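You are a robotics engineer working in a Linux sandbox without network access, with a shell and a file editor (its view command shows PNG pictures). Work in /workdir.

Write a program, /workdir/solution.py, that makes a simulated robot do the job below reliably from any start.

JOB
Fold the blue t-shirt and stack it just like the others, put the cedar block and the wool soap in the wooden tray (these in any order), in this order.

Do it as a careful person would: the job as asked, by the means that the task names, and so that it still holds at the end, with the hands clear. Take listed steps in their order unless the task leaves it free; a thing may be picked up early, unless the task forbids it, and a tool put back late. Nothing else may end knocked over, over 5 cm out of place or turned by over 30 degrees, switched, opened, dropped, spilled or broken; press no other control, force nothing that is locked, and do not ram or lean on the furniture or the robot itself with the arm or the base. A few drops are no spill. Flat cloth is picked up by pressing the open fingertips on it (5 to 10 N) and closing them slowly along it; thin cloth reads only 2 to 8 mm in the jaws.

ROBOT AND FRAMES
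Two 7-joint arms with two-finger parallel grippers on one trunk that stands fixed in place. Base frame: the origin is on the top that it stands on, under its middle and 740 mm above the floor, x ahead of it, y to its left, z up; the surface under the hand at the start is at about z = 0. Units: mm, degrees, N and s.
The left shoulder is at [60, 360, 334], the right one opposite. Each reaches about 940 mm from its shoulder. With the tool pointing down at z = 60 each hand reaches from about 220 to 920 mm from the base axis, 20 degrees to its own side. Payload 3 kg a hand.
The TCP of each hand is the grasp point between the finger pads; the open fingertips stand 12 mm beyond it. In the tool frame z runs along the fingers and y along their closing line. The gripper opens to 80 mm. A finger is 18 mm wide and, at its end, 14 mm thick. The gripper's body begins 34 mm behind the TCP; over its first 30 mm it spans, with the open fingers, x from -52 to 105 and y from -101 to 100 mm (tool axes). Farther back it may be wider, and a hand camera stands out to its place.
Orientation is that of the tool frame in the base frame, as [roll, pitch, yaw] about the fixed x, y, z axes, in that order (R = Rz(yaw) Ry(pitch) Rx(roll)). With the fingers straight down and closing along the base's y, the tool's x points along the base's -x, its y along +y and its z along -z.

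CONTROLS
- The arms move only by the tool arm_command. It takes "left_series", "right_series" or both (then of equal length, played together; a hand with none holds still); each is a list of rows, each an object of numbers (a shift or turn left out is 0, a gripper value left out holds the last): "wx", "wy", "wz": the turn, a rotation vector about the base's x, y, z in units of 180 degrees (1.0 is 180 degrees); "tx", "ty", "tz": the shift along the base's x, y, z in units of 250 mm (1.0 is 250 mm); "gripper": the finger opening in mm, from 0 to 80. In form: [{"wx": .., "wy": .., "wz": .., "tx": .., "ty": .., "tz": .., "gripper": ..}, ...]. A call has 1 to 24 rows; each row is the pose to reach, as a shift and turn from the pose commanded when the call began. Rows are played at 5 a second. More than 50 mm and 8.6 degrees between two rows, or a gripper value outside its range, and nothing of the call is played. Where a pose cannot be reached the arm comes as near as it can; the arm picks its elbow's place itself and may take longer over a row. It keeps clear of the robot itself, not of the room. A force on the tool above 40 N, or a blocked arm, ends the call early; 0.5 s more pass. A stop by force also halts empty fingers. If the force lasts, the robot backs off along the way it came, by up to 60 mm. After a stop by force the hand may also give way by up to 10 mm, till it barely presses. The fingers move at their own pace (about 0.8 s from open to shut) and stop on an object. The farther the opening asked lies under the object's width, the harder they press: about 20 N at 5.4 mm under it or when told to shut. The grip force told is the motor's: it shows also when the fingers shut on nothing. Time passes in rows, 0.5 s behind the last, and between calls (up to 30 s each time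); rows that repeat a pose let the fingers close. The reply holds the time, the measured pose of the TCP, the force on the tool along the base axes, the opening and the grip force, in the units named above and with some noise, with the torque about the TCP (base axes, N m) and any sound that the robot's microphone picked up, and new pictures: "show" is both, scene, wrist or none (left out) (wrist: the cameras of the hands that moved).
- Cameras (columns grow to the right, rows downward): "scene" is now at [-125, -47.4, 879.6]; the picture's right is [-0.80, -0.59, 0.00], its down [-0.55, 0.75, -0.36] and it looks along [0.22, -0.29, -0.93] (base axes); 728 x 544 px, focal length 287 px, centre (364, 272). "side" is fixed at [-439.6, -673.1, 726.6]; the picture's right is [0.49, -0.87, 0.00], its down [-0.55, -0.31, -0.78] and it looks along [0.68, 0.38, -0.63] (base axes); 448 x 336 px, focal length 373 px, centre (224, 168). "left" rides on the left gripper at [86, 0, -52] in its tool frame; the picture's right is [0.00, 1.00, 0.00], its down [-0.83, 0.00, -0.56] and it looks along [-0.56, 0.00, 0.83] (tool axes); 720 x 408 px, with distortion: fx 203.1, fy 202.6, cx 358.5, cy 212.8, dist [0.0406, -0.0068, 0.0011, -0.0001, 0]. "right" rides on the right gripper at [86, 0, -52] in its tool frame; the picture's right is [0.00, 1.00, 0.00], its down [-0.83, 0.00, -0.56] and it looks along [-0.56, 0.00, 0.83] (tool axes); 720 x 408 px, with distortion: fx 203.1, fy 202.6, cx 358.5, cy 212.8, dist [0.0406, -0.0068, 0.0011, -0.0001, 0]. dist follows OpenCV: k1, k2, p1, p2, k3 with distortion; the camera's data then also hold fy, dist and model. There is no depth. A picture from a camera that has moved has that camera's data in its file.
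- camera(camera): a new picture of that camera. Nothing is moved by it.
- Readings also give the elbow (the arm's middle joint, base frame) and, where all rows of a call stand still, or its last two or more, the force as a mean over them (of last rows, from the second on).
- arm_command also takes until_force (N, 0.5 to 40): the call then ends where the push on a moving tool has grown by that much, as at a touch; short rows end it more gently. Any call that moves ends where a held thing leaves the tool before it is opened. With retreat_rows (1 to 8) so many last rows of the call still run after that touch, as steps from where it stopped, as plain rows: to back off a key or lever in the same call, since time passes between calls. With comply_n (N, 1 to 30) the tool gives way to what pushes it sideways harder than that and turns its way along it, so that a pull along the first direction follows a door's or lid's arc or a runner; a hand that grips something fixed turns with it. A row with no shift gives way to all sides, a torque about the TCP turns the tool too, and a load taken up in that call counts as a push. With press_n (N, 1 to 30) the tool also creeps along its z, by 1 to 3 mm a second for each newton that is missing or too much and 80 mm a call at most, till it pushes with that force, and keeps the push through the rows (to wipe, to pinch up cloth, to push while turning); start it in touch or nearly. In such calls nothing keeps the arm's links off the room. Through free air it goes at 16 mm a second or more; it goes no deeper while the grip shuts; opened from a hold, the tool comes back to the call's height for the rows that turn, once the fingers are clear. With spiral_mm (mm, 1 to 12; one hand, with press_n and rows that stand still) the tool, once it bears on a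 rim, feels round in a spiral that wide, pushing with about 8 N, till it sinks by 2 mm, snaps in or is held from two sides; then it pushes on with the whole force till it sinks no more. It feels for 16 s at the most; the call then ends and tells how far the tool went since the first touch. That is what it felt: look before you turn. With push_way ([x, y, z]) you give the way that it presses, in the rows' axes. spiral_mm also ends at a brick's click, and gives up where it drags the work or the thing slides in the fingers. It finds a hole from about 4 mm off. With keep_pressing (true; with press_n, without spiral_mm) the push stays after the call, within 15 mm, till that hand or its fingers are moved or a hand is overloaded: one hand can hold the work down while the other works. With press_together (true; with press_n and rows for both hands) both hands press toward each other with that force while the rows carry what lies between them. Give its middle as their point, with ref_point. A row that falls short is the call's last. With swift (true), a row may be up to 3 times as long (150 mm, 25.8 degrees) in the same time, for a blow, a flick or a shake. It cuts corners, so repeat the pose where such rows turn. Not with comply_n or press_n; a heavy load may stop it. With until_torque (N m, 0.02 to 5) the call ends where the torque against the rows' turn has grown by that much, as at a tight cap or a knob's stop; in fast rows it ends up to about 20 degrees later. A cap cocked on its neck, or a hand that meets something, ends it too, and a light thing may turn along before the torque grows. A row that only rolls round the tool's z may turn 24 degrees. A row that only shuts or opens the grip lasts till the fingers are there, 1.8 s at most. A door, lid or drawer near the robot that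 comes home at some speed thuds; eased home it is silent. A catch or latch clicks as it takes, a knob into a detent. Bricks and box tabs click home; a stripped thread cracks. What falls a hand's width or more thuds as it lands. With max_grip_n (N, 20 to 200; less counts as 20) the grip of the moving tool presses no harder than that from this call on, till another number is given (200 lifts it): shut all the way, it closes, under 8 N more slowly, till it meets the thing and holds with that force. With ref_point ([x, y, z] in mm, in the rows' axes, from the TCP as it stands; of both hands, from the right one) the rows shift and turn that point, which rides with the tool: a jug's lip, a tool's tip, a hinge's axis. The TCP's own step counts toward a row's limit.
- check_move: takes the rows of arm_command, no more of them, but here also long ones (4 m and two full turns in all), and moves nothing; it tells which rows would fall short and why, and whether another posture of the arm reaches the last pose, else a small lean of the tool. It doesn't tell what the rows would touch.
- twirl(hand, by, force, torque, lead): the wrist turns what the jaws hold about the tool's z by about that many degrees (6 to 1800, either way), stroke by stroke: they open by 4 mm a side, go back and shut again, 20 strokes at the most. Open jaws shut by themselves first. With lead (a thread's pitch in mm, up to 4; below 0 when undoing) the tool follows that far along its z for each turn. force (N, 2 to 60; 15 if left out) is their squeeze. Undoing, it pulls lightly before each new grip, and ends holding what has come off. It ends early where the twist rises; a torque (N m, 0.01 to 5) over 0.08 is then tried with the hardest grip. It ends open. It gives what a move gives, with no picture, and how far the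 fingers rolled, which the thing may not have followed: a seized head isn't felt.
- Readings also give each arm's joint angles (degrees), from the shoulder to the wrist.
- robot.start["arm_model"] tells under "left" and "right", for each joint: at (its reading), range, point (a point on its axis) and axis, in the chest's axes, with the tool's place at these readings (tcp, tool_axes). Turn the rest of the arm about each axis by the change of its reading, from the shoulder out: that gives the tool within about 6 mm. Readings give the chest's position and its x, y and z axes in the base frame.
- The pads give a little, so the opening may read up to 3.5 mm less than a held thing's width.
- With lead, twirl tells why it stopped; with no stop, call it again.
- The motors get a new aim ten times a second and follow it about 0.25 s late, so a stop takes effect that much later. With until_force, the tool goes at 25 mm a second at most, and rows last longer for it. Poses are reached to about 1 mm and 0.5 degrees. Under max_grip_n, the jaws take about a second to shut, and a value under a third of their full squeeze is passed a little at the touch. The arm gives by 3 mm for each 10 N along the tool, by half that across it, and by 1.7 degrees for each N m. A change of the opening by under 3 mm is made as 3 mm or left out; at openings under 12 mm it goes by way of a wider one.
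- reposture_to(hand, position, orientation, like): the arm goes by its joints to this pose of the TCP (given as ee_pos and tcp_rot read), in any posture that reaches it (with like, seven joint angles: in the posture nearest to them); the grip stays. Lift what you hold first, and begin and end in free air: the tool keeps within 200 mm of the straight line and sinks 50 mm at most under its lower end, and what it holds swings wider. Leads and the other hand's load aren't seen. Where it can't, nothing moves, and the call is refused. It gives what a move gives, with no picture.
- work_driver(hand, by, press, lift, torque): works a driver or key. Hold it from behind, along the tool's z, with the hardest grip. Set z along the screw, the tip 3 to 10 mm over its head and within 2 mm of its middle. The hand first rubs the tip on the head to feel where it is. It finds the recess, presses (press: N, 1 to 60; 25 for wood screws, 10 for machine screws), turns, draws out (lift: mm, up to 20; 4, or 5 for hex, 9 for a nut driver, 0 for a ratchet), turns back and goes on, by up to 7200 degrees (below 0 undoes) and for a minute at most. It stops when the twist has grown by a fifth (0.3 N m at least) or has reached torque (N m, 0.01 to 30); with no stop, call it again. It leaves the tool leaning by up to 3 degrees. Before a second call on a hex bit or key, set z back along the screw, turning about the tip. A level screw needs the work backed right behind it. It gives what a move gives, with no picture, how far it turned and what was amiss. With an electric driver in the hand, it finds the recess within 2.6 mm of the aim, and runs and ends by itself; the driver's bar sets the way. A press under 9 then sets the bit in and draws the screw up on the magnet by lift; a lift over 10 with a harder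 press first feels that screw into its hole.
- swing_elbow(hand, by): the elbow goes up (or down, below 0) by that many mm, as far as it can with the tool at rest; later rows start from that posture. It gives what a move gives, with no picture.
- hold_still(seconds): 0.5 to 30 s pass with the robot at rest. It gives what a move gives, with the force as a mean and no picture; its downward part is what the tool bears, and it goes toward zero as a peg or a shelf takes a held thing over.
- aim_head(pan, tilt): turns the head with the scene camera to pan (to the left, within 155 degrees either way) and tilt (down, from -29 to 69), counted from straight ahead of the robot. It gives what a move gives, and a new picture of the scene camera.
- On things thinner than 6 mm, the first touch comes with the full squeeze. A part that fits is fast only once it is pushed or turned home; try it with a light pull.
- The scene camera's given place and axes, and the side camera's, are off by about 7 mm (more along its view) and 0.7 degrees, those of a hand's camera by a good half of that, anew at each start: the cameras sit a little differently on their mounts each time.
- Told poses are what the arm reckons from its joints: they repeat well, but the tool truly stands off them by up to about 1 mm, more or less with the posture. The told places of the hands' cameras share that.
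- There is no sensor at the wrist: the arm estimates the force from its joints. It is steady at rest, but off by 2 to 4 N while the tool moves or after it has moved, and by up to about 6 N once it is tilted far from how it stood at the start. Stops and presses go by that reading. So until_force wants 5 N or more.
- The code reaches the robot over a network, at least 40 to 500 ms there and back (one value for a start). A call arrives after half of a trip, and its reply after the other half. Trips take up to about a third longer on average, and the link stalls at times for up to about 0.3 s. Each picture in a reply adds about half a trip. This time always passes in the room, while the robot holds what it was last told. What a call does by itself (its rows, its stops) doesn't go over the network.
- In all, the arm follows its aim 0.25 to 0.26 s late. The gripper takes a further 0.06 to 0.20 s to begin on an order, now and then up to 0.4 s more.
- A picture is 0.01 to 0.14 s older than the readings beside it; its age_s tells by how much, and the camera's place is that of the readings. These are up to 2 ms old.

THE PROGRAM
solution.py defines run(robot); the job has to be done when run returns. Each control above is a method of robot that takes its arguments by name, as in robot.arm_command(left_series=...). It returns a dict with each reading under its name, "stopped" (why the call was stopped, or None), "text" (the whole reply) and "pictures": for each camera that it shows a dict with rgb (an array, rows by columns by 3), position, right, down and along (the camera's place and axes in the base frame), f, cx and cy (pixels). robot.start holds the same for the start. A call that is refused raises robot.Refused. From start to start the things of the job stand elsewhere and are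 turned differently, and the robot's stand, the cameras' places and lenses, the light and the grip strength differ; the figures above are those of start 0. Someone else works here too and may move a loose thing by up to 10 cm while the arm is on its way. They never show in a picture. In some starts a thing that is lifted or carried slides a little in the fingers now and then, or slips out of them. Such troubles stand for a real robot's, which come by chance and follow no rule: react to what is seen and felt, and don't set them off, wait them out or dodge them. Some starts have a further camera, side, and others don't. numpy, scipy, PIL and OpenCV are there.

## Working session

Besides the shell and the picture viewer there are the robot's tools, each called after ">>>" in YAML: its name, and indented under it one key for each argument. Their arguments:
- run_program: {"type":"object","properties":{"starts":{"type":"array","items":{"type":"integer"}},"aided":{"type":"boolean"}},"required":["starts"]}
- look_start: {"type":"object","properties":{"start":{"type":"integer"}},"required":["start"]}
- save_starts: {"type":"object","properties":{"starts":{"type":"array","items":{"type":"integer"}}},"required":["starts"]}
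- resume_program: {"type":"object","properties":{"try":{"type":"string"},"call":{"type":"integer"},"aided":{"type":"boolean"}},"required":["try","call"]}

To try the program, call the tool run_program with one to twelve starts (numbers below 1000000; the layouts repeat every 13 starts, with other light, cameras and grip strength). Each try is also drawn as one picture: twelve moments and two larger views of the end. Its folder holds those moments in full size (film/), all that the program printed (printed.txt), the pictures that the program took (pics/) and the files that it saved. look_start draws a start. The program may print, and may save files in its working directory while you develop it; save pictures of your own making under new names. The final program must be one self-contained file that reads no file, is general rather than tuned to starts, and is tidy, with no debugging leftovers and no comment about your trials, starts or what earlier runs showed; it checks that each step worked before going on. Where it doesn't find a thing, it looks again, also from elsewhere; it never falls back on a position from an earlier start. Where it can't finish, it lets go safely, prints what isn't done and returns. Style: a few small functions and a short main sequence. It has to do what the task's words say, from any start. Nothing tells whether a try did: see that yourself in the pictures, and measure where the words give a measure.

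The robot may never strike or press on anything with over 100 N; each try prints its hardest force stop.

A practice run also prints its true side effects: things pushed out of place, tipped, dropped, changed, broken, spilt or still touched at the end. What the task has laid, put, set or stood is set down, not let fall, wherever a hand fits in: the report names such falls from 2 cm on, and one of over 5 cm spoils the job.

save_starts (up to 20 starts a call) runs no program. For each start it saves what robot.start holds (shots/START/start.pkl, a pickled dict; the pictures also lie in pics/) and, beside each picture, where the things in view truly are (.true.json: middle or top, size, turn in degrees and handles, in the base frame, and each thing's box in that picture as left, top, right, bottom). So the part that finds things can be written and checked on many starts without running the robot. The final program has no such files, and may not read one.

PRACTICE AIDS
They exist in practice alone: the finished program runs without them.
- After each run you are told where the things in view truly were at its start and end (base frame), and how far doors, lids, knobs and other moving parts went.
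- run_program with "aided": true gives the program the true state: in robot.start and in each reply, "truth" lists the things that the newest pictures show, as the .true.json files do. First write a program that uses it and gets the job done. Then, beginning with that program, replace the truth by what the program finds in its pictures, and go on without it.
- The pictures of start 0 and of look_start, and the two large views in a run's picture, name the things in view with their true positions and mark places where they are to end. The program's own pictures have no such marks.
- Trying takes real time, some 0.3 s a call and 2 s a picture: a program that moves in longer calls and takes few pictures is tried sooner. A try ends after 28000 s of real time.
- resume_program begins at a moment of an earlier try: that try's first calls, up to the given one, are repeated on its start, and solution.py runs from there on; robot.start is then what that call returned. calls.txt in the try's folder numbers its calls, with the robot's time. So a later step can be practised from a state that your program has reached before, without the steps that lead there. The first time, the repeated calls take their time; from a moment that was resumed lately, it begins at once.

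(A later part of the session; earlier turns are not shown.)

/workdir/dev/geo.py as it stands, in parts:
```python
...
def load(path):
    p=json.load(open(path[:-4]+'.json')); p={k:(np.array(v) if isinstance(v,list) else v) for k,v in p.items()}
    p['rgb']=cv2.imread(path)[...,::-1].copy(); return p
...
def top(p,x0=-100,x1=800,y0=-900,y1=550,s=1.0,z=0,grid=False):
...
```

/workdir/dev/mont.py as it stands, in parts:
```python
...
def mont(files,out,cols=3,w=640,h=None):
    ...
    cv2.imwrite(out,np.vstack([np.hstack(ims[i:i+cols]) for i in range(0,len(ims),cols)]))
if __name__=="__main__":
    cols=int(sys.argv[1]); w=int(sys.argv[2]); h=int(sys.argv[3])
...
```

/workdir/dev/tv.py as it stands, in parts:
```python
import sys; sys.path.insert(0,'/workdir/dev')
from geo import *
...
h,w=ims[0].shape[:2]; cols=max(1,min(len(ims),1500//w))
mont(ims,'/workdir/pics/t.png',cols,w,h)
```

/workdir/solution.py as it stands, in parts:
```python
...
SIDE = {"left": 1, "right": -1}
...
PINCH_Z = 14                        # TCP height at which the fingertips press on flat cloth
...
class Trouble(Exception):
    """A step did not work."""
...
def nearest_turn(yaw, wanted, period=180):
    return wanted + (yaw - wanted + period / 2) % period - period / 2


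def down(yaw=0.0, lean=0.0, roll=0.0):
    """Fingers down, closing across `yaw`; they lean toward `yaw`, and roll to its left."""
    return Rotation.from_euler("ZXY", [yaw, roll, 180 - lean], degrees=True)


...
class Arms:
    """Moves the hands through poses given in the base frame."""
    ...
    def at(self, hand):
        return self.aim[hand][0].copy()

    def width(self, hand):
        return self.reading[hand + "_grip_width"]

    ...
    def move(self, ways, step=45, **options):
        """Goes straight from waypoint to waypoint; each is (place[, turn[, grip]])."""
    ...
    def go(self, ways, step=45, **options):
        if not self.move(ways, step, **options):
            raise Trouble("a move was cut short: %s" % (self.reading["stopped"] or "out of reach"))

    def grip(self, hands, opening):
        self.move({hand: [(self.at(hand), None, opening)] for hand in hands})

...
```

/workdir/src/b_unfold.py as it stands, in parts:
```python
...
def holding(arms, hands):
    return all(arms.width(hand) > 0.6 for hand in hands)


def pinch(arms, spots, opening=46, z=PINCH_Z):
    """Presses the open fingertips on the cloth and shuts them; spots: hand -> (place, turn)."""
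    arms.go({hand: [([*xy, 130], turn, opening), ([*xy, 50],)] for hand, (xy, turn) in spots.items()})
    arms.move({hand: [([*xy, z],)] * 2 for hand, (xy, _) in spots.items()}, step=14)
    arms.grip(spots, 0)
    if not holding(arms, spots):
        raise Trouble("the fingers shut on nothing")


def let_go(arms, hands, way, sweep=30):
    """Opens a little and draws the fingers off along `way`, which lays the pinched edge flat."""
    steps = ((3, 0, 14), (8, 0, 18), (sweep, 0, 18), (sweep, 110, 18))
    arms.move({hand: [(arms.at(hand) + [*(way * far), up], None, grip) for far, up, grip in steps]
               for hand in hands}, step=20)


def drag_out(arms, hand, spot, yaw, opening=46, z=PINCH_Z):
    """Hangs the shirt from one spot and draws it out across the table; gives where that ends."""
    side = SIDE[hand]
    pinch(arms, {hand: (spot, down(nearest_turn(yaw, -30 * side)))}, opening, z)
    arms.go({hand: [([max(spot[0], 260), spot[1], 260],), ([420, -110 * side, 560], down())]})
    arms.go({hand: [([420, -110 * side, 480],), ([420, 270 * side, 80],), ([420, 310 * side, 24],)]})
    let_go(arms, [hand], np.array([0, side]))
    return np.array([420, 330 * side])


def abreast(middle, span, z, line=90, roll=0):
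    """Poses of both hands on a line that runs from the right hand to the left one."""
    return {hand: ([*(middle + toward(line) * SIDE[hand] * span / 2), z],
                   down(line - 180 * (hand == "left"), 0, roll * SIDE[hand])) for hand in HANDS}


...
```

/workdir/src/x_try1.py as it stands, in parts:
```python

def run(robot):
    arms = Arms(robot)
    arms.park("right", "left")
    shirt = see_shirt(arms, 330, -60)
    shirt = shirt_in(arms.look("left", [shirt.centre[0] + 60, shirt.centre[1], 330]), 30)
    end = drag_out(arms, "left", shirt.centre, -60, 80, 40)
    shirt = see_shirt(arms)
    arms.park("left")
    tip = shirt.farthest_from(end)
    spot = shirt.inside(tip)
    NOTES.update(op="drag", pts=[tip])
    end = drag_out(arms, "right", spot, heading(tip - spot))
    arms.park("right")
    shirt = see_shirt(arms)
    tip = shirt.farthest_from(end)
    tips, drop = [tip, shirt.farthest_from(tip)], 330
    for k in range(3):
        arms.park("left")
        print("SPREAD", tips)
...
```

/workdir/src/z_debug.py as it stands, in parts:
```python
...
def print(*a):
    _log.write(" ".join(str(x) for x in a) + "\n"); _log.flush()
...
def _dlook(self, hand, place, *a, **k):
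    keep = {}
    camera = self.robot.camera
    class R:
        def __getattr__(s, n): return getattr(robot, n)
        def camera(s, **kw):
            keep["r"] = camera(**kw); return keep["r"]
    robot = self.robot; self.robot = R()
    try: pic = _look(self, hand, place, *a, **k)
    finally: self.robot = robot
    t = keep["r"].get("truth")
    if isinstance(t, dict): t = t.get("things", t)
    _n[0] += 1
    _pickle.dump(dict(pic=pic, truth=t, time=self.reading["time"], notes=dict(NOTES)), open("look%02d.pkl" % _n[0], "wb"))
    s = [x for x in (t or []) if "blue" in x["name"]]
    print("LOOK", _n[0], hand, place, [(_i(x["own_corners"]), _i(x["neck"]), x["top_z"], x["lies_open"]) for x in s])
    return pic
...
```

>>> run_program:
  starts: [20,21,22,23,24,25,26,27,28,29,30,31]
  aided: true

```text
start 20: the program crashed; ended at 45 s after 16 calls; force stops 0; side effects: none; picture: runs/014_start20/film.png
truly, at the start (base frame, mm): blue tie-dyed t-shirt middle [172.0, -134.0, 32.0], its own corners (two of the hem, then the upper outer ends) [[251.0, -129.0, 1.0], [179.0, -139.0, 1.0], [123.0, -36.0, 1.0], [227.0, -211.0, 1.0]], the middle of its top edge [88.0, -112.0, 5.0], 21% lying open; cedar block middle [311.0, -452.0, 10.0], turned -83.0 degrees; market tray top [119.0, -647.0, 6.0], turned -88.0 degrees; wool soap middle [376.0, -474.0, 10.0], turned -95.0 degrees; folded teal t-shirt middle [114.0, -611.0, 37.0], turned -88.0 degrees; folded purple t-shirt middle [124.0, -608.0, 16.0], turned -89.0 degrees
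truly, at the end (base frame, mm): blue tie-dyed t-shirt middle [443.0, 319.0, 26.0], its own corners (two of the hem, then the upper outer ends) [[450.0, 361.0, 2.0], [450.0, 350.0, 19.0], [344.0, 338.0, 1.0], [492.0, 310.0, 1.0]], the middle of its top edge [402.0, 315.0, 3.0], 18% lying open; cedar block middle [311.0, -452.0, 10.0], turned -83.0 degrees; market tray top [119.0, -647.0, 6.0], turned -88.0 degrees; wool soap middle [376.0, -474.0, 10.0], turned -95.0 degrees
Traceback (most recent call last):
  File "solution.py", line 335, in run
    end = drag_out(arms, "right", spot, heading(tip - spot))
  File "solution.py", line 263, in drag_out
    pinch(arms, {hand: (spot, down(nearest_turn(yaw, -30 * side)))}, opening, z)
    ~~~~~^^^^^^^^^^^^^^^^^^^^^^^^^^^^^^^^^^^^^^^^^^^^^^^^^^^^^^^^^^^^^^^^^^^^^^^
  File "solution.py", line 246, in pinch
    arms.go({hand: [([*xy, 130], turn, opening), ([*xy, 50],)] for hand, (xy, turn) in spots.items()})
    ~~~~~~~^^^^^^^^^^^^^^^^^^^^^^^^^^^^^^^^^^^^^^^^^^^^^^^^^^^^^^^^^^^^^^^^^^^^^^^^^^^^^^^^^^^^^^^^^^^
  File "solution.py", line 115, in go
    raise Trouble("a move was cut short: %s" % (self.reading["stopped"] or "out of reach"))
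<run_path>.Trouble: a move was cut short: out of reach

start 21: the program ran to its end; ended at 81 s after 30 calls; force stops 0; side effects: dyed tee is still touched; picture: runs/014_start21/film.png
truly, at the start (base frame, mm): blue tie-dyed t-shirt middle [172.0, -134.0, 32.0], its own corners (two of the hem, then the upper outer ends) [[251.0, -129.0, 1.0], [179.0, -139.0, 1.0], [123.0, -36.0, 1.0], [227.0, -211.0, 1.0]], the middle of its top edge [88.0, -112.0, 5.0], 21% lying open; cedar block middle [303.0, -458.0, 10.0], turned -89.0 degrees; wool soap middle [360.0, -444.0, 10.0], turned -95.0 degrees; folded teal t-shirt middle [122.0, -588.0, 37.0], turned -93.0 degrees
truly, at the end (base frame, mm): blue tie-dyed t-shirt middle [374.0, -295.0, 30.0], its own corners (two of the hem, then the upper outer ends) [[309.0, -183.0, 11.0], [351.0, -259.0, 48.0], [358.0, -255.0, 1.0], [434.0, -332.0, 1.0]], the middle of its top edge [383.0, -259.0, 8.0], 17% lying open; cedar block middle [303.0, -458.0, 10.0], turned -89.0 degrees; market tray top [123.0, -624.0, 6.0], turned -94.0 degrees; wool soap middle [360.0, -444.0, 10.0], turned -95.0 degrees; folded purple t-shirt middle [129.0, -590.0, 16.0], turned -94.0 degrees; folded teal t-shirt middle [122.0, -588.0, 37.0], turned -93.0 degrees; wooden tray middle [123.0, -624.0, 11.0], turned -94.0 degrees

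start 22: the program crashed; ended at 42 s after 16 calls; force stops 0; side effects: none; picture: runs/014_start22/film.png
truly, at the start (base frame, mm): blue tie-dyed t-shirt middle [172.0, -134.0, 32.0], its own corners (two of the hem, then the upper outer ends) [[251.0, -129.0, 1.0], [179.0, -139.0, 1.0], [123.0, -36.0, 1.0], [227.0, -211.0, 1.0]], the middle of its top edge [88.0, -112.0, 5.0], 21% lying open; cedar block middle [289.0, -445.0, 10.0], turned -101.0 degrees; market tray top [107.0, -632.0, 6.0], turned -90.0 degrees; wool soap middle [377.0, -483.0, 10.0], turned -63.0 degrees
truly, at the end (base frame, mm): blue tie-dyed t-shirt middle [439.0, 331.0, 25.0], its own corners (two of the hem, then the upper outer ends) [[440.0, 352.0, 1.0], [446.0, 367.0, 23.0], [341.0, 337.0, 1.0], [489.0, 274.0, 1.0]], the middle of its top edge [389.0, 306.0, 2.0], 18% lying open; cedar block middle [289.0, -445.0, 10.0], turned -101.0 degrees; market tray top [107.0, -632.0, 6.0], turned -90.0 degrees; wool soap middle [377.0, -483.0, 10.0], turned -63.0 degrees
Traceback (most recent call last):
  File "solution.py", line 335, in run
    end = drag_out(arms, "right", spot, heading(tip - spot))
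  File "solution.py", line 263, in drag_out
    pinch(arms, {hand: (spot, down(nearest_turn(yaw, -30 * side)))}, opening, z)
    ~~~~~^^^^^^^^^^^^^^^^^^^^^^^^^^^^^^^^^^^^^^^^^^^^^^^^^^^^^^^^^^^^^^^^^^^^^^^
  File "solution.py", line 246, in pinch
    arms.go({hand: [([*xy, 130], turn, opening), ([*xy, 50],)] for hand, (xy, turn) in spots.items()})
    ~~~~~~~^^^^^^^^^^^^^^^^^^^^^^^^^^^^^^^^^^^^^^^^^^^^^^^^^^^^^^^^^^^^^^^^^^^^^^^^^^^^^^^^^^^^^^^^^^^
  File "solution.py", line 115, in go
    raise Trouble("a move was cut short: %s" % (self.reading["stopped"] or "out of reach"))
<run_path>.Trouble: a move was cut short: out of reach

start 23: the program ran to its end; ended at 70 s after 27 calls; force stops 0; side effects: none; picture: runs/014_start23/film.png
truly, at the start (base frame, mm): blue tie-dyed t-shirt middle [172.0, -134.0, 32.0], its own corners (two of the hem, then the upper outer ends) [[251.0, -129.0, 1.0], [179.0, -139.0, 1.0], [123.0, -36.0, 1.0], [227.0, -211.0, 1.0]], the middle of its top edge [88.0, -112.0, 5.0], 21% lying open; cedar block middle [288.0, -447.0, 10.0], turned -100.0 degrees; market tray top [103.0, -644.0, 6.0], turned -90.0 degrees; wool soap middle [366.0, -478.0, 10.0], turned -71.0 degrees
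truly, at the end (base frame, mm): blue tie-dyed t-shirt middle [371.0, -283.0, 29.0], its own corners (two of the hem, then the upper outer ends) [[394.0, -206.0, 2.0], [358.0, -233.0, 43.0], [364.0, -233.0, 1.0], [439.0, -345.0, 1.0]], the middle of its top edge [391.0, -283.0, 10.0], 15% lying open; cedar block middle [288.0, -447.0, 10.0], turned -100.0 degrees; market tray top [103.0, -644.0, 6.0], turned -90.0 degrees; wool soap middle [366.0, -478.0, 10.0], turned -71.0 degrees; folded teal t-shirt middle [100.0, -608.0, 37.0], turned -89.0 degrees; folded purple t-shirt middle [107.0, -606.0, 16.0], turned -90.0 degrees

start 24: the program ran to its end; ended at 84 s after 29 calls; force stops 0; side effects: dyed tee is still touched; picture: runs/014_start24/film.png
truly, at the start (base frame, mm): blue tie-dyed t-shirt middle [172.0, -134.0, 32.0], its own corners (two of the hem, then the upper outer ends) [[251.0, -129.0, 1.0], [179.0, -139.0, 1.0], [123.0, -36.0, 1.0], [227.0, -211.0, 1.0]], the middle of its top edge [88.0, -112.0, 5.0], 21% lying open; cedar block middle [296.0, -445.0, 10.0], turned -100.0 degrees; market tray top [120.0, -632.0, 6.0], turned -88.0 degrees; wool soap middle [378.0, -445.0, 10.0], turned -94.0 degrees; folded teal t-shirt middle [115.0, -596.0, 37.0], turned -87.0 degrees; folded purple t-shirt middle [125.0, -593.0, 16.0], turned -88.0 degrees; wooden tray middle [120.0, -632.0, 11.0], turned -88.0 degrees
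truly, at the end (base frame, mm): blue tie-dyed t-shirt middle [462.0, -286.0, 23.0], its own corners (two of the hem, then the upper outer ends) [[535.0, -184.0, 1.0], [498.0, -269.0, 11.0], [467.0, -177.0, 1.0], [384.0, -348.0, 37.0]], the middle of its top edge [428.0, -238.0, 2.0], 19% lying open; cedar block middle [296.0, -445.0, 10.0], turned -100.0 degrees; market tray top [120.0, -632.0, 6.0], turned -88.0 degrees; wool soap middle [378.0, -445.0, 10.0], turned -94.0 degrees; folded purple t-shirt middle [125.0, -593.0, 16.0], turned -88.0 degrees; folded teal t-shirt middle [115.0, -596.0, 37.0], turned -87.0 degrees; wooden tray middle [120.0, -632.0, 11.0], turned -88.0 degrees

start 25: the program crashed; ended at 39 s after 16 calls; force stops 0; side effects: none; picture: runs/014_start25/film.png
truly, at the start (base frame, mm): blue tie-dyed t-shirt middle [172.0, -134.0, 32.0], its own corners (two of the hem, then the upper outer ends) [[251.0, -130.0, 1.0], [179.0, -139.0, 1.0], [123.0, -36.0, 1.0], [227.0, -211.0, 1.0]], the middle of its top edge [88.0, -112.0, 5.0], 21% lying open; cedar block middle [301.0, -441.0, 10.0], turned -60.0 degrees; market tray top [128.0, -666.0, 6.0], turned -89.0 degrees; wool soap middle [382.0, -444.0, 10.0], turned -102.0 degrees
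truly, at the end (base frame, mm): blue tie-dyed t-shirt middle [444.0, 303.0, 24.0], its own corners (two of the hem, then the upper outer ends) [[456.0, 350.0, 4.0], [448.0, 326.0, 20.0], [348.0, 332.0, 1.0], [485.0, 286.0, 1.0]], the middle of its top edge [406.0, 301.0, 3.0], 19% lying open; cedar block middle [301.0, -441.0, 10.0], turned -60.0 degrees; market tray top [128.0, -666.0, 6.0], turned -89.0 degrees; wool soap middle [382.0, -444.0, 10.0], turned -102.0 degrees
Traceback (most recent call last):
  File "solution.py", line 335, in run
    end = drag_out(arms, "right", spot, heading(tip - spot))
  File "solution.py", line 263, in drag_out
    pinch(arms, {hand: (spot, down(nearest_turn(yaw, -30 * side)))}, opening, z)
    ~~~~~^^^^^^^^^^^^^^^^^^^^^^^^^^^^^^^^^^^^^^^^^^^^^^^^^^^^^^^^^^^^^^^^^^^^^^^
  File "solution.py", line 246, in pinch
    arms.go({hand: [([*xy, 130], turn, opening), ([*xy, 50],)] for hand, (xy, turn) in spots.items()})
    ~~~~~~~^^^^^^^^^^^^^^^^^^^^^^^^^^^^^^^^^^^^^^^^^^^^^^^^^^^^^^^^^^^^^^^^^^^^^^^^^^^^^^^^^^^^^^^^^^^
  File "solution.py", line 115, in go
    raise Trouble("a move was cut short: %s" % (self.reading["stopped"] or "out of reach"))
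<run_path>.Trouble: a move was cut short: out of reach

start 26: the program ran to its end; ended at 65 s after 27 calls; force stops 0; side effects: none; picture: runs/014_start26/film.png
truly, at the start (base frame, mm): blue tie-dyed t-shirt middle [172.0, -134.0, 32.0], its own corners (two of the hem, then the upper outer ends) [[251.0, -129.0, 1.0], [179.0, -139.0, 1.0], [123.0, -36.0, 1.0], [227.0, -211.0, 1.0]], the middle of its top edge [88.0, -112.0, 5.0], 21% lying open; cedar block middle [314.0, -477.0, 10.0], turned -116.0 degrees; wool soap middle [376.0, -483.0, 10.0], turned -79.0 degrees
truly, at the end (base frame, mm): blue tie-dyed t-shirt middle [364.0, -299.0, 30.0], its own corners (two of the hem, then the upper outer ends) [[365.0, -193.0, 4.0], [334.0, -287.0, 32.0], [344.0, -233.0, 1.0], [432.0, -346.0, 8.0]], the middle of its top edge [376.0, -243.0, 18.0], 15% lying open; cedar block middle [314.0, -477.0, 10.0], turned -116.0 degrees; market tray top [114.0, -621.0, 6.0], turned -86.0 degrees; wool soap middle [376.0, -483.0, 10.0], turned -79.0 degrees; folded teal t-shirt middle [108.0, -586.0, 37.0], turned -85.0 degrees; folded purple t-shirt middle [117.0, -581.0, 16.0], turned -87.0 degrees; wooden tray middle [114.0, -621.0, 11.0], turned -86.0 degrees

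start 27: the program crashed; ended at 24 s after 11 calls; force stops 0; side effects: dyed tee is still touched; picture: runs/014_start27/film.png
truly, at the start (base frame, mm): blue tie-dyed t-shirt middle [172.0, -134.0, 32.0], its own corners (two of the hem, then the upper outer ends) [[251.0, -129.0, 1.0], [179.0, -139.0, 1.0], [123.0, -36.0, 1.0], [227.0, -211.0, 1.0]], the middle of its top edge [88.0, -112.0, 5.0], 21% lying open; cedar block middle [299.0, -473.0, 10.0], turned -111.0 degrees; market tray top [120.0, -618.0, 6.0], turned -90.0 degrees; wool soap middle [399.0, -484.0, 10.0], turned -97.0 degrees; folded teal t-shirt middle [116.0, -582.0, 37.0], turned -89.0 degrees; folded purple t-shirt middle [124.0, -580.0, 16.0], turned -90.0 degrees; wooden tray middle [120.0, -618.0, 11.0], turned -90.0 degrees
truly, at the end (base frame, mm): blue tie-dyed t-shirt middle [424.0, 281.0, 18.0], its own corners (two of the hem, then the upper outer ends) [[439.0, 269.0, 1.0], [418.0, 284.0, 6.0], [326.0, 244.0, 1.0], [518.0, 175.0, 5.0]], the middle of its top edge [365.0, 231.0, 24.0], 19% lying open; cedar block middle [299.0, -473.0, 10.0], turned -111.0 degrees; market tray top [120.0, -618.0, 6.0], turned -90.0 degrees; wool soap middle [399.0, -484.0, 10.0], turned -97.0 degrees; folded teal t-shirt middle [116.0, -582.0, 37.0], turned -89.0 degrees; folded purple t-shirt middle [124.0, -580.0, 16.0], turned -90.0 degrees; wooden tray middle [120.0, -618.0, 11.0], turned -90.0 degrees
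Traceback (most recent call last):
  File "solution.py", line 329, in run
    end = drag_out(arms, "left", shirt.centre, -60, 80, 40)
  File "solution.py", line 265, in drag_out
    arms.go({hand: [([420, -110 * side, 480],), ([420, 270 * side, 80],), ([420, 310 * side, 24],)]})
    ~~~~~~~^^^^^^^^^^^^^^^^^^^^^^^^^^^^^^^^^^^^^^^^^^^^^^^^^^^^^^^^^^^^^^^^^^^^^^^^^^^^^^^^^^^^^^^^^^
  File "solution.py", line 115, in go
    raise Trouble("a move was cut short: %s" % (self.reading["stopped"] or "out of reach"))
<run_path>.Trouble: a move was cut short: out of reach

start 28: the program ran to its end; ended at 75 s after 29 calls; force stops 0; side effects: dyed tee is still touched; picture: runs/014_start28/film.png
truly, at the start (base frame, mm): blue tie-dyed t-shirt middle [172.0, -134.0, 32.0], its own corners (two of the hem, then the upper outer ends) [[251.0, -129.0, 1.0], [179.0, -139.0, 1.0], [123.0, -36.0, 1.0], [227.0, -211.0, 1.0]], the middle of its top edge [88.0, -112.0, 5.0], 21% lying open; cedar block middle [311.0, -460.0, 10.0], turned -95.0 degrees; wool soap middle [369.0, -469.0, 10.0], turned -97.0 degrees; folded teal t-shirt middle [114.0, -611.0, 37.0], turned -95.0 degrees; folded purple t-shirt middle [122.0, -614.0, 16.0], turned -96.0 degrees
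truly, at the end (base frame, mm): blue tie-dyed t-shirt middle [468.0, -276.0, 22.0], its own corners (two of the hem, then the upper outer ends) [[500.0, -166.0, 1.0], [503.0, -237.0, 10.0], [458.0, -170.0, 1.0], [394.0, -359.0, 9.0]], the middle of its top edge [436.0, -253.0, 2.0], 19% lying open; cedar block middle [311.0, -460.0, 10.0], turned -95.0 degrees; market tray top [115.0, -647.0, 6.0], turned -95.0 degrees; wool soap middle [369.0, -469.0, 10.0], turned -97.0 degrees; folded purple t-shirt middle [122.0, -614.0, 16.0], turned -96.0 degrees; folded teal t-shirt middle [114.0, -611.0, 37.0], turned -95.0 degrees; wooden tray middle [115.0, -647.0, 11.0], turned -95.0 degrees

start 29: the program crashed; ended at 44 s after 16 calls; force stops 0; side effects: none; picture: runs/014_start29/film.png
truly, at the start (base frame, mm): blue tie-dyed t-shirt middle [172.0, -134.0, 32.0], its own corners (two of the hem, then the upper outer ends) [[251.0, -129.0, 1.0], [179.0, -139.0, 1.0], [123.0, -36.0, 1.0], [227.0, -211.0, 1.0]], the middle of its top edge [88.0, -112.0, 5.0], 21% lying open; cedar block middle [285.0, -465.0, 10.0], turned -95.0 degrees; market tray top [107.0, -652.0, 6.0], turned -90.0 degrees; wool soap middle [362.0, -466.0, 10.0], turned -104.0 degrees; folded teal t-shirt middle [103.0, -616.0, 37.0], turned -89.0 degrees; folded purple t-shirt middle [111.0, -614.0, 16.0], turned -90.0 degrees; wooden tray middle [107.0, -652.0, 11.0], turned -90.0 degrees
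truly, at the end (base frame, mm): blue tie-dyed t-shirt middle [445.0, 307.0, 26.0], its own corners (two of the hem, then the upper outer ends) [[451.0, 349.0, 1.0], [449.0, 341.0, 18.0], [341.0, 332.0, 1.0], [499.0, 317.0, 1.0]], the middle of its top edge [403.0, 294.0, 4.0], 19% lying open; cedar block middle [285.0, -465.0, 10.0], turned -95.0 degrees; market tray top [107.0, -652.0, 6.0], turned -90.0 degrees; wool soap middle [362.0, -466.0, 10.0], turned -104.0 degrees
Traceback (most recent call last):
  File "solution.py", line 335, in run
    end = drag_out(arms, "right", spot, heading(tip - spot))
  File "solution.py", line 263, in drag_out
    pinch(arms, {hand: (spot, down(nearest_turn(yaw, -30 * side)))}, opening, z)
    ~~~~~^^^^^^^^^^^^^^^^^^^^^^^^^^^^^^^^^^^^^^^^^^^^^^^^^^^^^^^^^^^^^^^^^^^^^^^
  File "solution.py", line 246, in pinch
    arms.go({hand: [([*xy, 130], turn, opening), ([*xy, 50],)] for hand, (xy, turn) in spots.items()})
    ~~~~~~~^^^^^^^^^^^^^^^^^^^^^^^^^^^^^^^^^^^^^^^^^^^^^^^^^^^^^^^^^^^^^^^^^^^^^^^^^^^^^^^^^^^^^^^^^^^
  File "solution.py", line 115, in go
    raise Trouble("a move was cut short: %s" % (self.reading["stopped"] or "out of reach"))
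<run_path>.Trouble: a move was cut short: out of reach

start 30: the program ran to its end; ended at 74 s after 27 calls; force stops 0; side effects: none; picture: runs/014_start30/film.png
truly, at the start (base frame, mm): blue tie-dyed t-shirt middle [172.0, -134.0, 32.0], its own corners (two of the hem, then the upper outer ends) [[251.0, -129.0, 1.0], [179.0, -139.0, 1.0], [123.0, -36.0, 1.0], [227.0, -211.0, 1.0]], the middle of its top edge [88.0, -112.0, 5.0], 21% lying open; cedar block middle [284.0, -443.0, 10.0], turned -92.0 degrees; market tray top [103.0, -666.0, 6.0], turned -91.0 degrees; wool soap middle [370.0, -481.0, 10.0], turned -69.0 degrees; folded teal t-shirt middle [100.0, -631.0, 37.0], turned -90.0 degrees; folded purple t-shirt middle [107.0, -630.0, 16.0], turned -91.0 degrees; wooden tray middle [103.0, -666.0, 11.0], turned -91.0 degrees
truly, at the end (base frame, mm): blue tie-dyed t-shirt middle [362.0, -297.0, 31.0], its own corners (two of the hem, then the upper outer ends) [[402.0, -263.0, 23.0], [337.0, -270.0, 43.0], [344.0, -221.0, 1.0], [424.0, -323.0, 8.0]], the middle of its top edge [396.0, -256.0, 9.0], 14% lying open; cedar block middle [284.0, -443.0, 10.0], turned -92.0 degrees; market tray top [103.0, -666.0, 6.0], turned -91.0 degrees; wool soap middle [370.0, -481.0, 10.0], turned -69.0 degrees; folded teal t-shirt middle [100.0, -631.0, 37.0], turned -90.0 degrees; folded purple t-shirt middle [107.0, -630.0, 16.0], turned -91.0 degrees

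start 31: the program ran to its end; ended at 122 s after 51 calls; force stops 0; side effects: none; picture: runs/014_start31/film.png
truly, at the start (base frame, mm): blue tie-dyed t-shirt middle [172.0, -134.0, 32.0], its own corners (two of the hem, then the upper outer ends) [[251.0, -129.0, 1.0], [179.0, -139.0, 1.0], [123.0, -36.0, 1.0], [227.0, -211.0, 1.0]], the middle of its top edge [88.0, -112.0, 5.0], 21% lying open; cedar block middle [296.0, -481.0, 10.0], turned -96.0 degrees; wool soap middle [400.0, -459.0, 10.0], turned -89.0 degrees
truly, at the end (base frame, mm): blue tie-dyed t-shirt middle [490.0, 35.0, 6.0], its own corners (two of the hem, then the upper outer ends) [[318.0, -144.0, 2.0], [242.0, 118.0, 2.0], [489.0, 251.0, 1.0], [618.0, -155.0, 14.0]], the middle of its top edge [612.0, 109.0, 18.0], 81% lying open; cedar block middle [296.0, -481.0, 10.0], turned -96.0 degrees; market tray top [106.0, -631.0, 6.0], turned -89.0 degrees; wool soap middle [400.0, -459.0, 10.0], turned -89.0 degrees; folded teal t-shirt middle [102.0, -595.0, 37.0], turned -89.0 degrees; folded purple t-shirt middle [110.0, -593.0, 16.0], turned -90.0 degrees
```

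```bash
cd /workdir; cat runs/014_start31/log.txt | cut -c1-230; echo; cat runs/014_start20/log.txt | cut -c1-230;  tail -2 runs/014_start27/log.txt
```

```text
   7  ('l', [330, -60, 401], 79.9, [0, 1, 0]) 
LOOK 1 left [330, -60, 400] [([[251, -129, 1], [179, -139, 1], [123, -36, 1], [227, -211, 1]], [88, -112, 5], 111.0, 0.21)]
   10  ('l', [215, -128, 330], 79.9, [-2, 1, 0]) 
LOOK 2 left [216.16625716625717, -129.17308217308218, 330] [([[251, -129, 1], [179, -139, 1], [123, -36, 1], [227, -211, 1]], [88, -112, 5], 111.0, 0.21)]
   13  ('l', [162, -125, 51], 79.9, [-3, 1, 1]) 
   14  ('l', [163, -124, 41], 79.9, [-2, 1, 1]) 
   17  ('l', [163, -125, 40], 14.3, [-2, 1, 3]) 
   21  ('l', [419, -109, 560], 13.6, [-1, 1, -1]) 
   25  ('l', [421, 309, 32], 13.9, [-3, -6, 26]) 
   28  ('l', [420, 341, 134], 18.7, [-1, 1, 0]) 
   31  ('l', [560, 2, 400], 79.9, [-2, 2, 1]) 
LOOK 3 left [560, 0, 400] [([[447, 337, 3], [452, 329, 23], [330, 331, 3], [474, 299, 1]], [417, 301, 3], 77.0, 0.19)]
   39  ('r', [448, 244, 50], 45.9, [0, 1, 0]) 
   40  ('r', [449, 246, 23], 46.2, [-3, -2, 16]) 
   43  ('r', [448, 246, 23], 5.8, [-3, -2, 17]) 
   47  ('r', [420, 109, 560], 5.1, [0, 1, 0]) 
   51  ('r', [420, -310, 25], 5.1, [-2, 2, 5]) 
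   53  ('r', [420, -341, 134], 18.0, [-2, -1, 0]) 
   54  ('r', [420, -340, 170], 18.0, [-1, 0, 1]) 
   59  ('l', [560, -2, 401], 79.9, [-2, 3, 0]) 
LOOK 4 left [560, 0, 400] [([[475, -181, 8], [460, -261, 32], [331, -133, 1], [454, -166, 2]], [435, -146, 9], 69.0, 0.24)]
SPREAD [array([ 314., -136.]), array([ 452., -356.])]
   66  ('l', [329, -155, 50], 45.9, [-2, 1, 1]) ('r', [446, -334, 50], 45.9, [-2, 0, 1]) 
   68  ('l', [330, -154, 15], 45.9, [-2, 2, 3]) ('r', [448, -335, 23], 45.6, [-6, 1, 24]) 
   70  ('l', [330, -154, 15], 3.1, [-2, 2, 4]) ('r', [450, -334, 23], 7.5, [1, 0, 24]) 
   73  ('l', [400, 100, 379], 3.1, [-2, 2, 0]) ('r', [400, -100, 380], 7.1, [0, 3, 0]) 
   75 SHORT(stopped in row 2 (left hand): the force on the tool changed by as much as was asked; the c; want [[400, 280, 380], [400, -280, 380]]) ('l', [400, 139, 379], 3.1, [-2, -2, 0], [10, -29, 20, 139, 10, 69, -66]) ('r', [400
   77  ('l', [310, 133, 380], 3.1, [1, -1, 0]) ('r', [310, -133, 380], 6.8, [0, 2, 1]) 
   80  ('l', [610, 132, 21], 3.1, [-2, 0, 1]) ('r', [610, -132, 23], 7.1, [-3, 2, 10]) 
   83  ('l', [640, 133, 130], 18.0, [-1, 2, -1]) ('r', [640, -134, 130], 18.0, [-1, 0, -1]) 
   84  ('r', [640, -133, 170], 18.0, [-1, 1, 0]) 
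   89  ('l', [559, 0, 400], 79.9, [-2, 2, 0]) 
LOOK 5 left [560, 0, 400] [([[534, -79, 2], [545, -118, 29], [643, 122, 10], [429, -231, 1]], [442, -1, 2], 57.0, 0.48)]
FIT 264.3011678020773 0.6065651384833899 [160. 225.] [-182.4  259.5] 6764.0
SPREAD [array([ 408., -220.]), array([466.,  46.])]
   97  ('l', [481, 32, 51], 45.9, [-2, 1, 0]) ('r', [422, -206, 50], 45.9, [-2, 1, 0]) 
   98  ('l', [481, 33, 15], 45.9, [-2, 0, 2]) ('r', [423, -206, 15], 45.9, [-3, 2, 4]) 
   100  ('l', [481, 33, 15], 3.4, [-2, 2, 1]) ('r', [424, -207, 15], 3.4, [-1, 1, 4]) 
   103  ('l', [399, 116, 496], 3.4, [-2, 0, -1]) ('r', [400, -116, 495], 3.1, [-3, 0, -2]) 
   106 SHORT(stopped in row 2 (right hand): the force on the tool changed by as much as was asked; the ; want [[400, 280, 495], [400, -280, 495]]) ('l', [400, 162, 495], 3.4, [-2, -3, 0], [15, -31, 11, 124, 6, 85, -66]) ('r', [400
   108  ('l', [195, 155, 495], 3.4, [-1, -1, -1]) ('r', [196, -155, 495], 3.1, [0, 4, 0]) 
   113  ('l', [610, 155, 20], 3.4, [-3, -1, 1]) ('r', [610, -155, 20], 3.1, [-2, 3, 1]) 
   116  ('l', [640, 156, 131], 17.3, [-1, 2, 0]) ('r', [640, -157, 130], 18.4, [-2, 0, -2]) 
   116  ('r', [640, -155, 170], 18.4, [-1, 2, 0]) 
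   122  ('l', [560, 1, 401], 79.9, [-2, 3, 0]) 
LOOK 6 left [560, 0, 400] [([[318, -144, 2], [242, 118, 2], [489, 251, 1], [618, -155, 14]], [612, 109, 18], 28.0, 0.81)]
FIT 307.9000621310906 0.8459786476868327 [238. 340.] [-117.5  409.5] 0.0

   9  ('l', [330, -59, 400], 79.9, [0, -1, 1]) 
LOOK 1 left [330, -60, 400] [([[251, -129, 1], [179, -139, 1], [123, -36, 1], [227, -211, 1]], [88, -112, 5], 111.0, 0.21)]
   12  ('l', [228, -130, 330], 79.9, [1, 0, 2]) 
LOOK 2 left [229.1167698368036, -130.8655036578503, 330] [([[251, -129, 1], [179, -139, 1], [123, -36, 1], [227, -211, 1]], [88, -112, 5], 111.0, 0.21)]
   16  ('l', [172, -127, 50], 79.9, [1, 1, 1]) 
   17  ('l', [172, -127, 40], 79.9, [0, 1, 2]) 
   20  ('l', [171, -127, 40], 14.3, [-1, 0, 4]) 
   24  ('l', [420, -108, 559], 13.8, [-1, 0, 0]) 
   28  ('l', [421, 310, 30], 13.8, [0, -6, 23]) 
   31  ('l', [420, 341, 134], 18.9, [2, 2, -1]) 
   34  ('l', [559, 1, 400], 79.9, [0, 0, 0]) 
LOOK 3 left [560, 0, 400] [([[450, 361, 2], [450, 350, 19], [344, 338, 1], [492, 310, 1]], [402, 315, 3], 79.0, 0.18)]
   44 SHORT(; want [[494, 381, 50]]) ('r', [490, 323, 141], 45.9, [-1, -1, 0], [52, 76, 24, 25, -24, 81, 21]) 
   20  ('l', [420, -110, 560], 14.8, [0, 0, -2]) 
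   24 SHORT(; want [[420, 310, 24]]) ('l', [422, 308, 34], 15.4, [-2, -7, 27], [-6, 16, 9, 160, -15, 5, 18]) 
```

View /workdir/runs/014_start26/film.png

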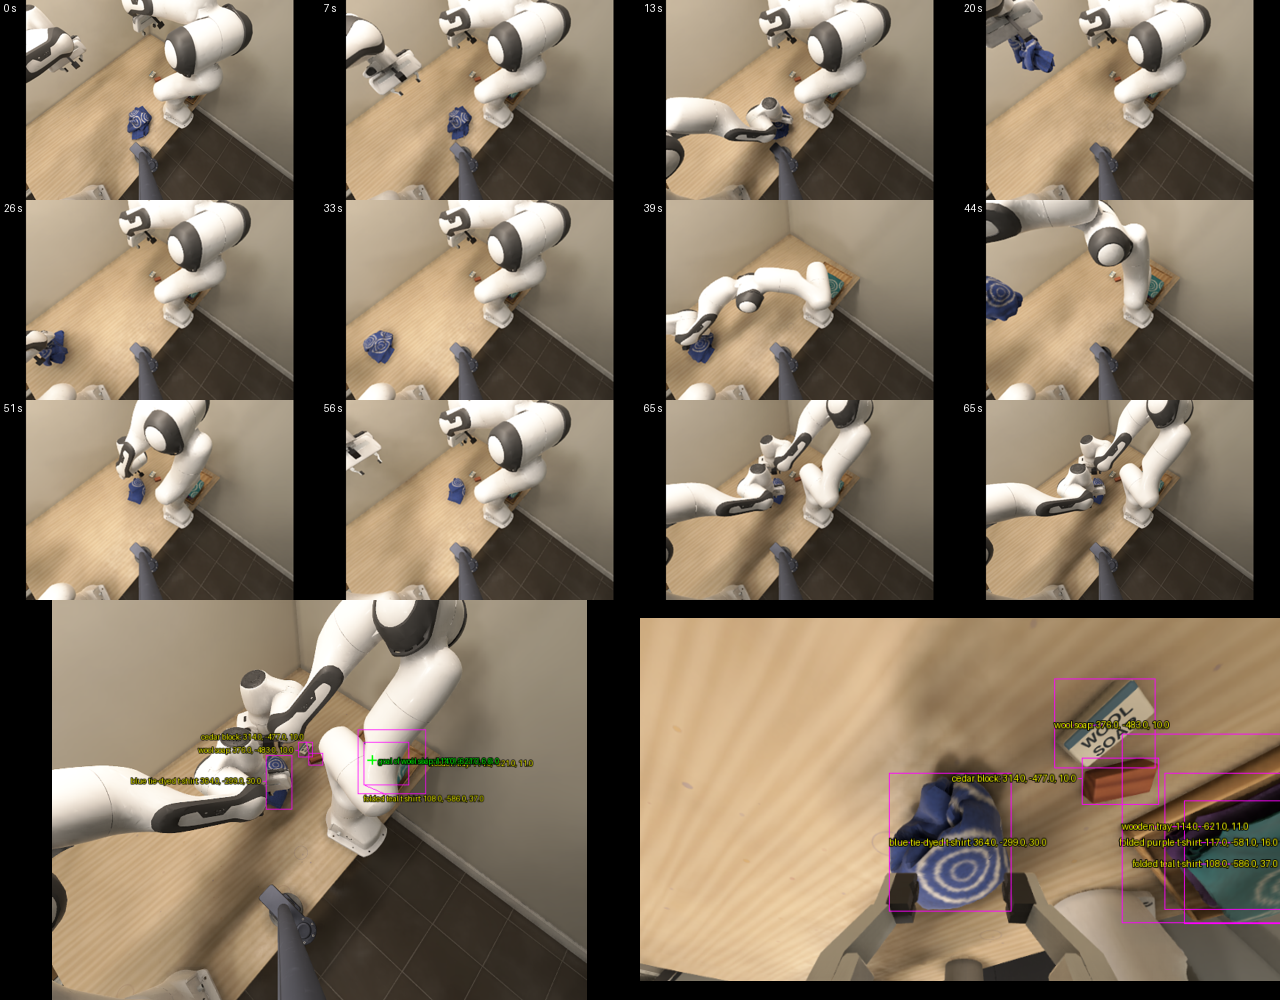

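```bash
cd /workdir && python3 - <<'E'
import re
p='src/b_unfold.py'; s=open(p).read()
a=s.index('def pinch('); b=s.index('def let_go')
s=s[:a]+'''def pinch(arms, spots, opening=46, heights=(PINCH_Z,)):
    """Presses the open fingertips on the cloth and shuts them; spots: hand -> (place, turn)."""
    arms.go({hand: [([*xy, heights[0] + 110], turn, opening), ([*xy, heights[0] + 35],)]
             for hand, (xy, turn) in spots.items()})
    for z in heights:
        arms.move({hand: [([*xy, z], None, opening)] * 2 for hand, (xy, _) in spots.items()}, step=14)
        arms.grip(spots, 0)
        if holding(arms, spots):
            return
        arms.move({hand: [(arms.at(hand) + [0, 0, 10], None, opening)] * 4 for hand in spots})
    raise Trouble("the fingers shut on nothing")


'''+s[b:]
a=s.index('def drag_out('); b=s.index('def abreast')
s=s[:a]+'''def drag_out(arms, hand, spot, yaw, **how):
    """Hangs the shirt from one spot and draws it out across the table; gives where that ends."""
    side = SIDE[hand]
    pinch(arms, {hand: (spot, down(nearest_turn(yaw, -30 * side)))}, **how)
    arms.go({hand: [([max(spot[0], 260), spot[1], 260],), ([420, -110 * side, 560], down())]})
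    low = 12 + 4 * arms.width(hand)
    arms.go({hand: [([420, -110 * side, 480],), ([420, 240 * side, 60 + low],), ([420, 280 * side, low],)]})
    let_go(arms, [hand], np.array([0, side]))
    return np.array([420, 300 * side])


'''+s[b:]
open(p,'w').write(s)
p='src/x_try1.py'; s=open(p).read()
s=s.replace('shirt.centre, -60, 80, 40)','shirt.centre, -60, opening=70, heights=(72, 45, 16))').replace('def run(robot):\n    arms = Arms(robot)','def job(arms):')
s+='''

def run(robot):
    arms = Arms(robot)
    robot.aim_head(pan=0, tilt=60)
    try:
        job(arms)
    except Exception:
        import traceback
        print(traceback.format_exc())
'''
open(p,'w').write(s)
E
cat > dev/build.sh <<'E'
#!/bin/bash
cd /workdir && cat src/[a-w]_*.py src/$1.py src/z_debug.py > solution.py && python3 -m py_compile solution.py
E
chmod +x dev/build.sh; dev/build.sh x_try1
cat > dev/looks.py <<'E'
"""looks.py glob-of-run-dirs first last [cell] : montage of rectified looks with truth"""
import sys,glob,pickle,os; sys.path.insert(0,'/workdir/dev')
from geo import *; from mont import mont
def tile(f,box=(130,720,-380,380),s=2.4,z=5):
    d=pickle.load(open(f,'rb')); x0,x1,y0,y1=box
    im=top(d['pic'],x0,x1,y0,y1,s,z)[...,::-1].copy()
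    px=lambda p:(int((y1-p[1])/s),int((x1-p[0])/s))
    for t in d['truth'] or []:
        if 'blue' in t['name']:
            for i,c in enumerate(t['own_corners']): cv2.circle(im,px(c),3,(0,255,255) if i<2 else (0,0,255),-1)
            cv2.circle(im,px(t['neck']),3,(0,255,0),-1)
    g=f[:-6]+'%02d.pkl'%(int(f[-6:-4])+1)
    if os.path.exists(g):
        for p in pickle.load(open(g,'rb'))['notes'].get('pts',[]): cv2.drawMarker(im,px(p),(255,255,0),cv2.MARKER_CROSS,12,1)
    cv2.putText(im,f.split('/')[-2].split('start')[1]+'/'+f[-6:-4],(2,12),0,0.45,(0,0,0),1)
    return im
if __name__=='__main__':
    dirs=sorted(glob.glob('/workdir/runs/'+sys.argv[1])); a,b=int(sys.argv[2]),int(sys.argv[3]); s=float(sys.argv[4]) if len(sys.argv)>4 else 2.6
    ims=[]
    for d in dirs:
        for k in range(a,b+1):
            f=d+'/look%02d.pkl'%k
            ims.append(tile(f,s=s) if os.path.exists(f) else np.zeros((10,10,3),np.uint8))
    h,w=max(i.shape[0] for i in ims),max(i.shape[1] for i in ims); n=b-a+1
    mont(ims,'/workdir/pics/t.png',n*max(1,1600//(n*w)),w,h)
E
```

```text
(no output)
```

>>> run_program:
  starts: [20,21,22,23,24,25]
  aided: true

```text
start 20: the program ran to its end; ended at 179 s after 65 calls; force stops 1, the hardest at 40 N; side effects: none; picture: runs/015_start20/film.png
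truly, at the start (base frame, mm): blue tie-dyed t-shirt middle [172.0, -134.0, 32.0], its own corners (two of the hem, then the upper outer ends) [[251.0, -129.0, 1.0], [179.0, -139.0, 1.0], [123.0, -36.0, 1.0], [227.0, -211.0, 1.0]], the middle of its top edge [88.0, -112.0, 5.0], 21% lying open; cedar block middle [311.0, -452.0, 10.0], turned -83.0 degrees; market tray top [119.0, -647.0, 6.0], turned -88.0 degrees; wool soap middle [376.0, -474.0, 10.0], turned -95.0 degrees; folded teal t-shirt middle [114.0, -611.0, 37.0], turned -88.0 degrees; folded purple t-shirt middle [124.0, -608.0, 16.0], turned -89.0 degrees
truly, at the end (base frame, mm): blue tie-dyed t-shirt middle [452.0, -2.0, 5.0], its own corners (two of the hem, then the upper outer ends) [[627.0, 169.0, 15.0], [631.0, -146.0, 14.0], [345.0, -237.0, 7.0], [320.0, 204.0, 11.0]], the middle of its top edge [253.0, -10.0, 3.0], 87% lying open; cedar block middle [311.0, -452.0, 10.0], turned -83.0 degrees; market tray top [119.0, -647.0, 6.0], turned -88.0 degrees; wool soap middle [376.0, -474.0, 10.0], turned -95.0 degrees; folded teal t-shirt middle [114.0, -611.0, 37.0], turned -88.0 degrees; folded purple t-shirt middle [124.0, -608.0, 16.0], turned -89.0 degrees

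start 21: the program ran to its end; ended at 85 s after 33 calls; force stops 0; side effects: dyed tee is still touched; picture: runs/015_start21/film.png
truly, at the start (base frame, mm): blue tie-dyed t-shirt middle [172.0, -134.0, 32.0], its own corners (two of the hem, then the upper outer ends) [[251.0, -129.0, 1.0], [179.0, -139.0, 1.0], [123.0, -36.0, 1.0], [227.0, -211.0, 1.0]], the middle of its top edge [88.0, -112.0, 5.0], 21% lying open; cedar block middle [303.0, -458.0, 10.0], turned -89.0 degrees; wool soap middle [360.0, -444.0, 10.0], turned -95.0 degrees; folded teal t-shirt middle [122.0, -588.0, 37.0], turned -93.0 degrees
truly, at the end (base frame, mm): blue tie-dyed t-shirt middle [327.0, -222.0, 131.0], its own corners (two of the hem, then the upper outer ends) [[375.0, -30.0, 3.0], [225.0, -233.0, 52.0], [311.0, -290.0, 380.0], [372.0, -212.0, 1.0]], the middle of its top edge [259.0, -302.0, 169.0], 18% lying open; cedar block middle [303.0, -458.0, 10.0], turned -89.0 degrees; market tray top [123.0, -624.0, 6.0], turned -94.0 degrees; wool soap middle [360.0, -444.0, 10.0], turned -95.0 degrees

start 22: the program ran to its end; ended at 108 s after 41 calls; force stops 0; side effects: none; picture: runs/015_start22/film.png
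truly, at the start (base frame, mm): blue tie-dyed t-shirt middle [172.0, -134.0, 32.0], its own corners (two of the hem, then the upper outer ends) [[251.0, -129.0, 1.0], [179.0, -139.0, 1.0], [123.0, -36.0, 1.0], [227.0, -211.0, 1.0]], the middle of its top edge [88.0, -112.0, 5.0], 21% lying open; cedar block middle [289.0, -445.0, 10.0], turned -101.0 degrees; market tray top [107.0, -632.0, 6.0], turned -90.0 degrees; wool soap middle [377.0, -483.0, 10.0], turned -63.0 degrees
truly, at the end (base frame, mm): blue tie-dyed t-shirt middle [546.0, -5.0, 7.0], its own corners (two of the hem, then the upper outer ends) [[545.0, 207.0, 2.0], [548.0, 219.0, 18.0], [429.0, -110.0, 15.0], [373.0, -97.0, 2.0]], the middle of its top edge [609.0, -194.0, 2.0], 53% lying open; cedar block middle [289.0, -445.0, 10.0], turned -101.0 degrees; market tray top [107.0, -632.0, 6.0], turned -90.0 degrees; wool soap middle [377.0, -483.0, 10.0], turned -63.0 degrees

start 23: the program ran to its end; ended at 136 s after 54 calls; force stops 0; side effects: none; picture: runs/015_start23/film.png
truly, at the start (base frame, mm): blue tie-dyed t-shirt middle [172.0, -134.0, 32.0], its own corners (two of the hem, then the upper outer ends) [[251.0, -129.0, 1.0], [179.0, -139.0, 1.0], [123.0, -36.0, 1.0], [227.0, -211.0, 1.0]], the middle of its top edge [88.0, -112.0, 5.0], 21% lying open; cedar block middle [288.0, -447.0, 10.0], turned -100.0 degrees; market tray top [103.0, -644.0, 6.0], turned -90.0 degrees; wool soap middle [366.0, -478.0, 10.0], turned -71.0 degrees
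truly, at the end (base frame, mm): blue tie-dyed t-shirt middle [552.0, -33.0, 9.0], its own corners (two of the hem, then the upper outer ends) [[394.0, 136.0, 2.0], [592.0, 198.0, 5.0], [520.0, -139.0, 8.0], [447.0, -177.0, 2.0]], the middle of its top edge [638.0, -188.0, 21.0], 57% lying open; cedar block middle [288.0, -447.0, 10.0], turned -100.0 degrees; market tray top [103.0, -644.0, 6.0], turned -90.0 degrees; wool soap middle [366.0, -478.0, 10.0], turned -71.0 degrees; folded teal t-shirt middle [100.0, -608.0, 37.0], turned -89.0 degrees

start 24: the program ran to its end; ended at 168 s after 65 calls; force stops 0; side effects: none; picture: runs/015_start24/film.png
truly, at the start (base frame, mm): blue tie-dyed t-shirt middle [172.0, -134.0, 32.0], its own corners (two of the hem, then the upper outer ends) [[251.0, -129.0, 1.0], [179.0, -139.0, 1.0], [123.0, -36.0, 1.0], [227.0, -211.0, 1.0]], the middle of its top edge [88.0, -112.0, 5.0], 21% lying open; cedar block middle [296.0, -445.0, 10.0], turned -100.0 degrees; market tray top [120.0, -632.0, 6.0], turned -88.0 degrees; wool soap middle [378.0, -445.0, 10.0], turned -94.0 degrees; folded teal t-shirt middle [115.0, -596.0, 37.0], turned -87.0 degrees; folded purple t-shirt middle [125.0, -593.0, 16.0], turned -88.0 degrees; wooden tray middle [120.0, -632.0, 11.0], turned -88.0 degrees
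truly, at the end (base frame, mm): blue tie-dyed t-shirt middle [453.0, -16.0, 5.0], its own corners (two of the hem, then the upper outer ends) [[630.0, 164.0, 20.0], [618.0, -137.0, 13.0], [339.0, -236.0, 7.0], [309.0, 181.0, 8.0]], the middle of its top edge [256.0, -39.0, 3.0], 86% lying open; cedar block middle [296.0, -445.0, 10.0], turned -100.0 degrees; market tray top [120.0, -632.0, 6.0], turned -88.0 degrees; wool soap middle [378.0, -445.0, 10.0], turned -94.0 degrees; folded teal t-shirt middle [115.0, -596.0, 37.0], turned -87.0 degrees; folded purple t-shirt middle [125.0, -593.0, 16.0], turned -88.0 degrees

start 25: the program ran to its end; ended at 155 s after 65 calls; force stops 1, the hardest at 40 N; side effects: none; picture: runs/015_start25/film.png
truly, at the start (base frame, mm): blue tie-dyed t-shirt middle [172.0, -134.0, 32.0], its own corners (two of the hem, then the upper outer ends) [[251.0, -130.0, 1.0], [179.0, -139.0, 1.0], [123.0, -36.0, 1.0], [227.0, -211.0, 1.0]], the middle of its top edge [88.0, -112.0, 5.0], 21% lying open; cedar block middle [301.0, -441.0, 10.0], turned -60.0 degrees; market tray top [128.0, -666.0, 6.0], turned -89.0 degrees; wool soap middle [382.0, -444.0, 10.0], turned -102.0 degrees
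truly, at the end (base frame, mm): blue tie-dyed t-shirt middle [440.0, -15.0, 5.0], its own corners (two of the hem, then the upper outer ends) [[634.0, 149.0, 21.0], [635.0, -164.0, 23.0], [360.0, -208.0, 6.0], [348.0, 197.0, 1.0]], the middle of its top edge [240.0, -20.0, 2.0], 87% lying open; cedar block middle [301.0, -441.0, 10.0], turned -60.0 degrees; market tray top [128.0, -666.0, 6.0], turned -89.0 degrees; wool soap middle [382.0, -444.0, 10.0], turned -102.0 degrees; folded teal t-shirt middle [124.0, -630.0, 37.0], turned -89.0 degrees; folded purple t-shirt middle [132.0, -628.0, 16.0], turned -90.0 degrees
```

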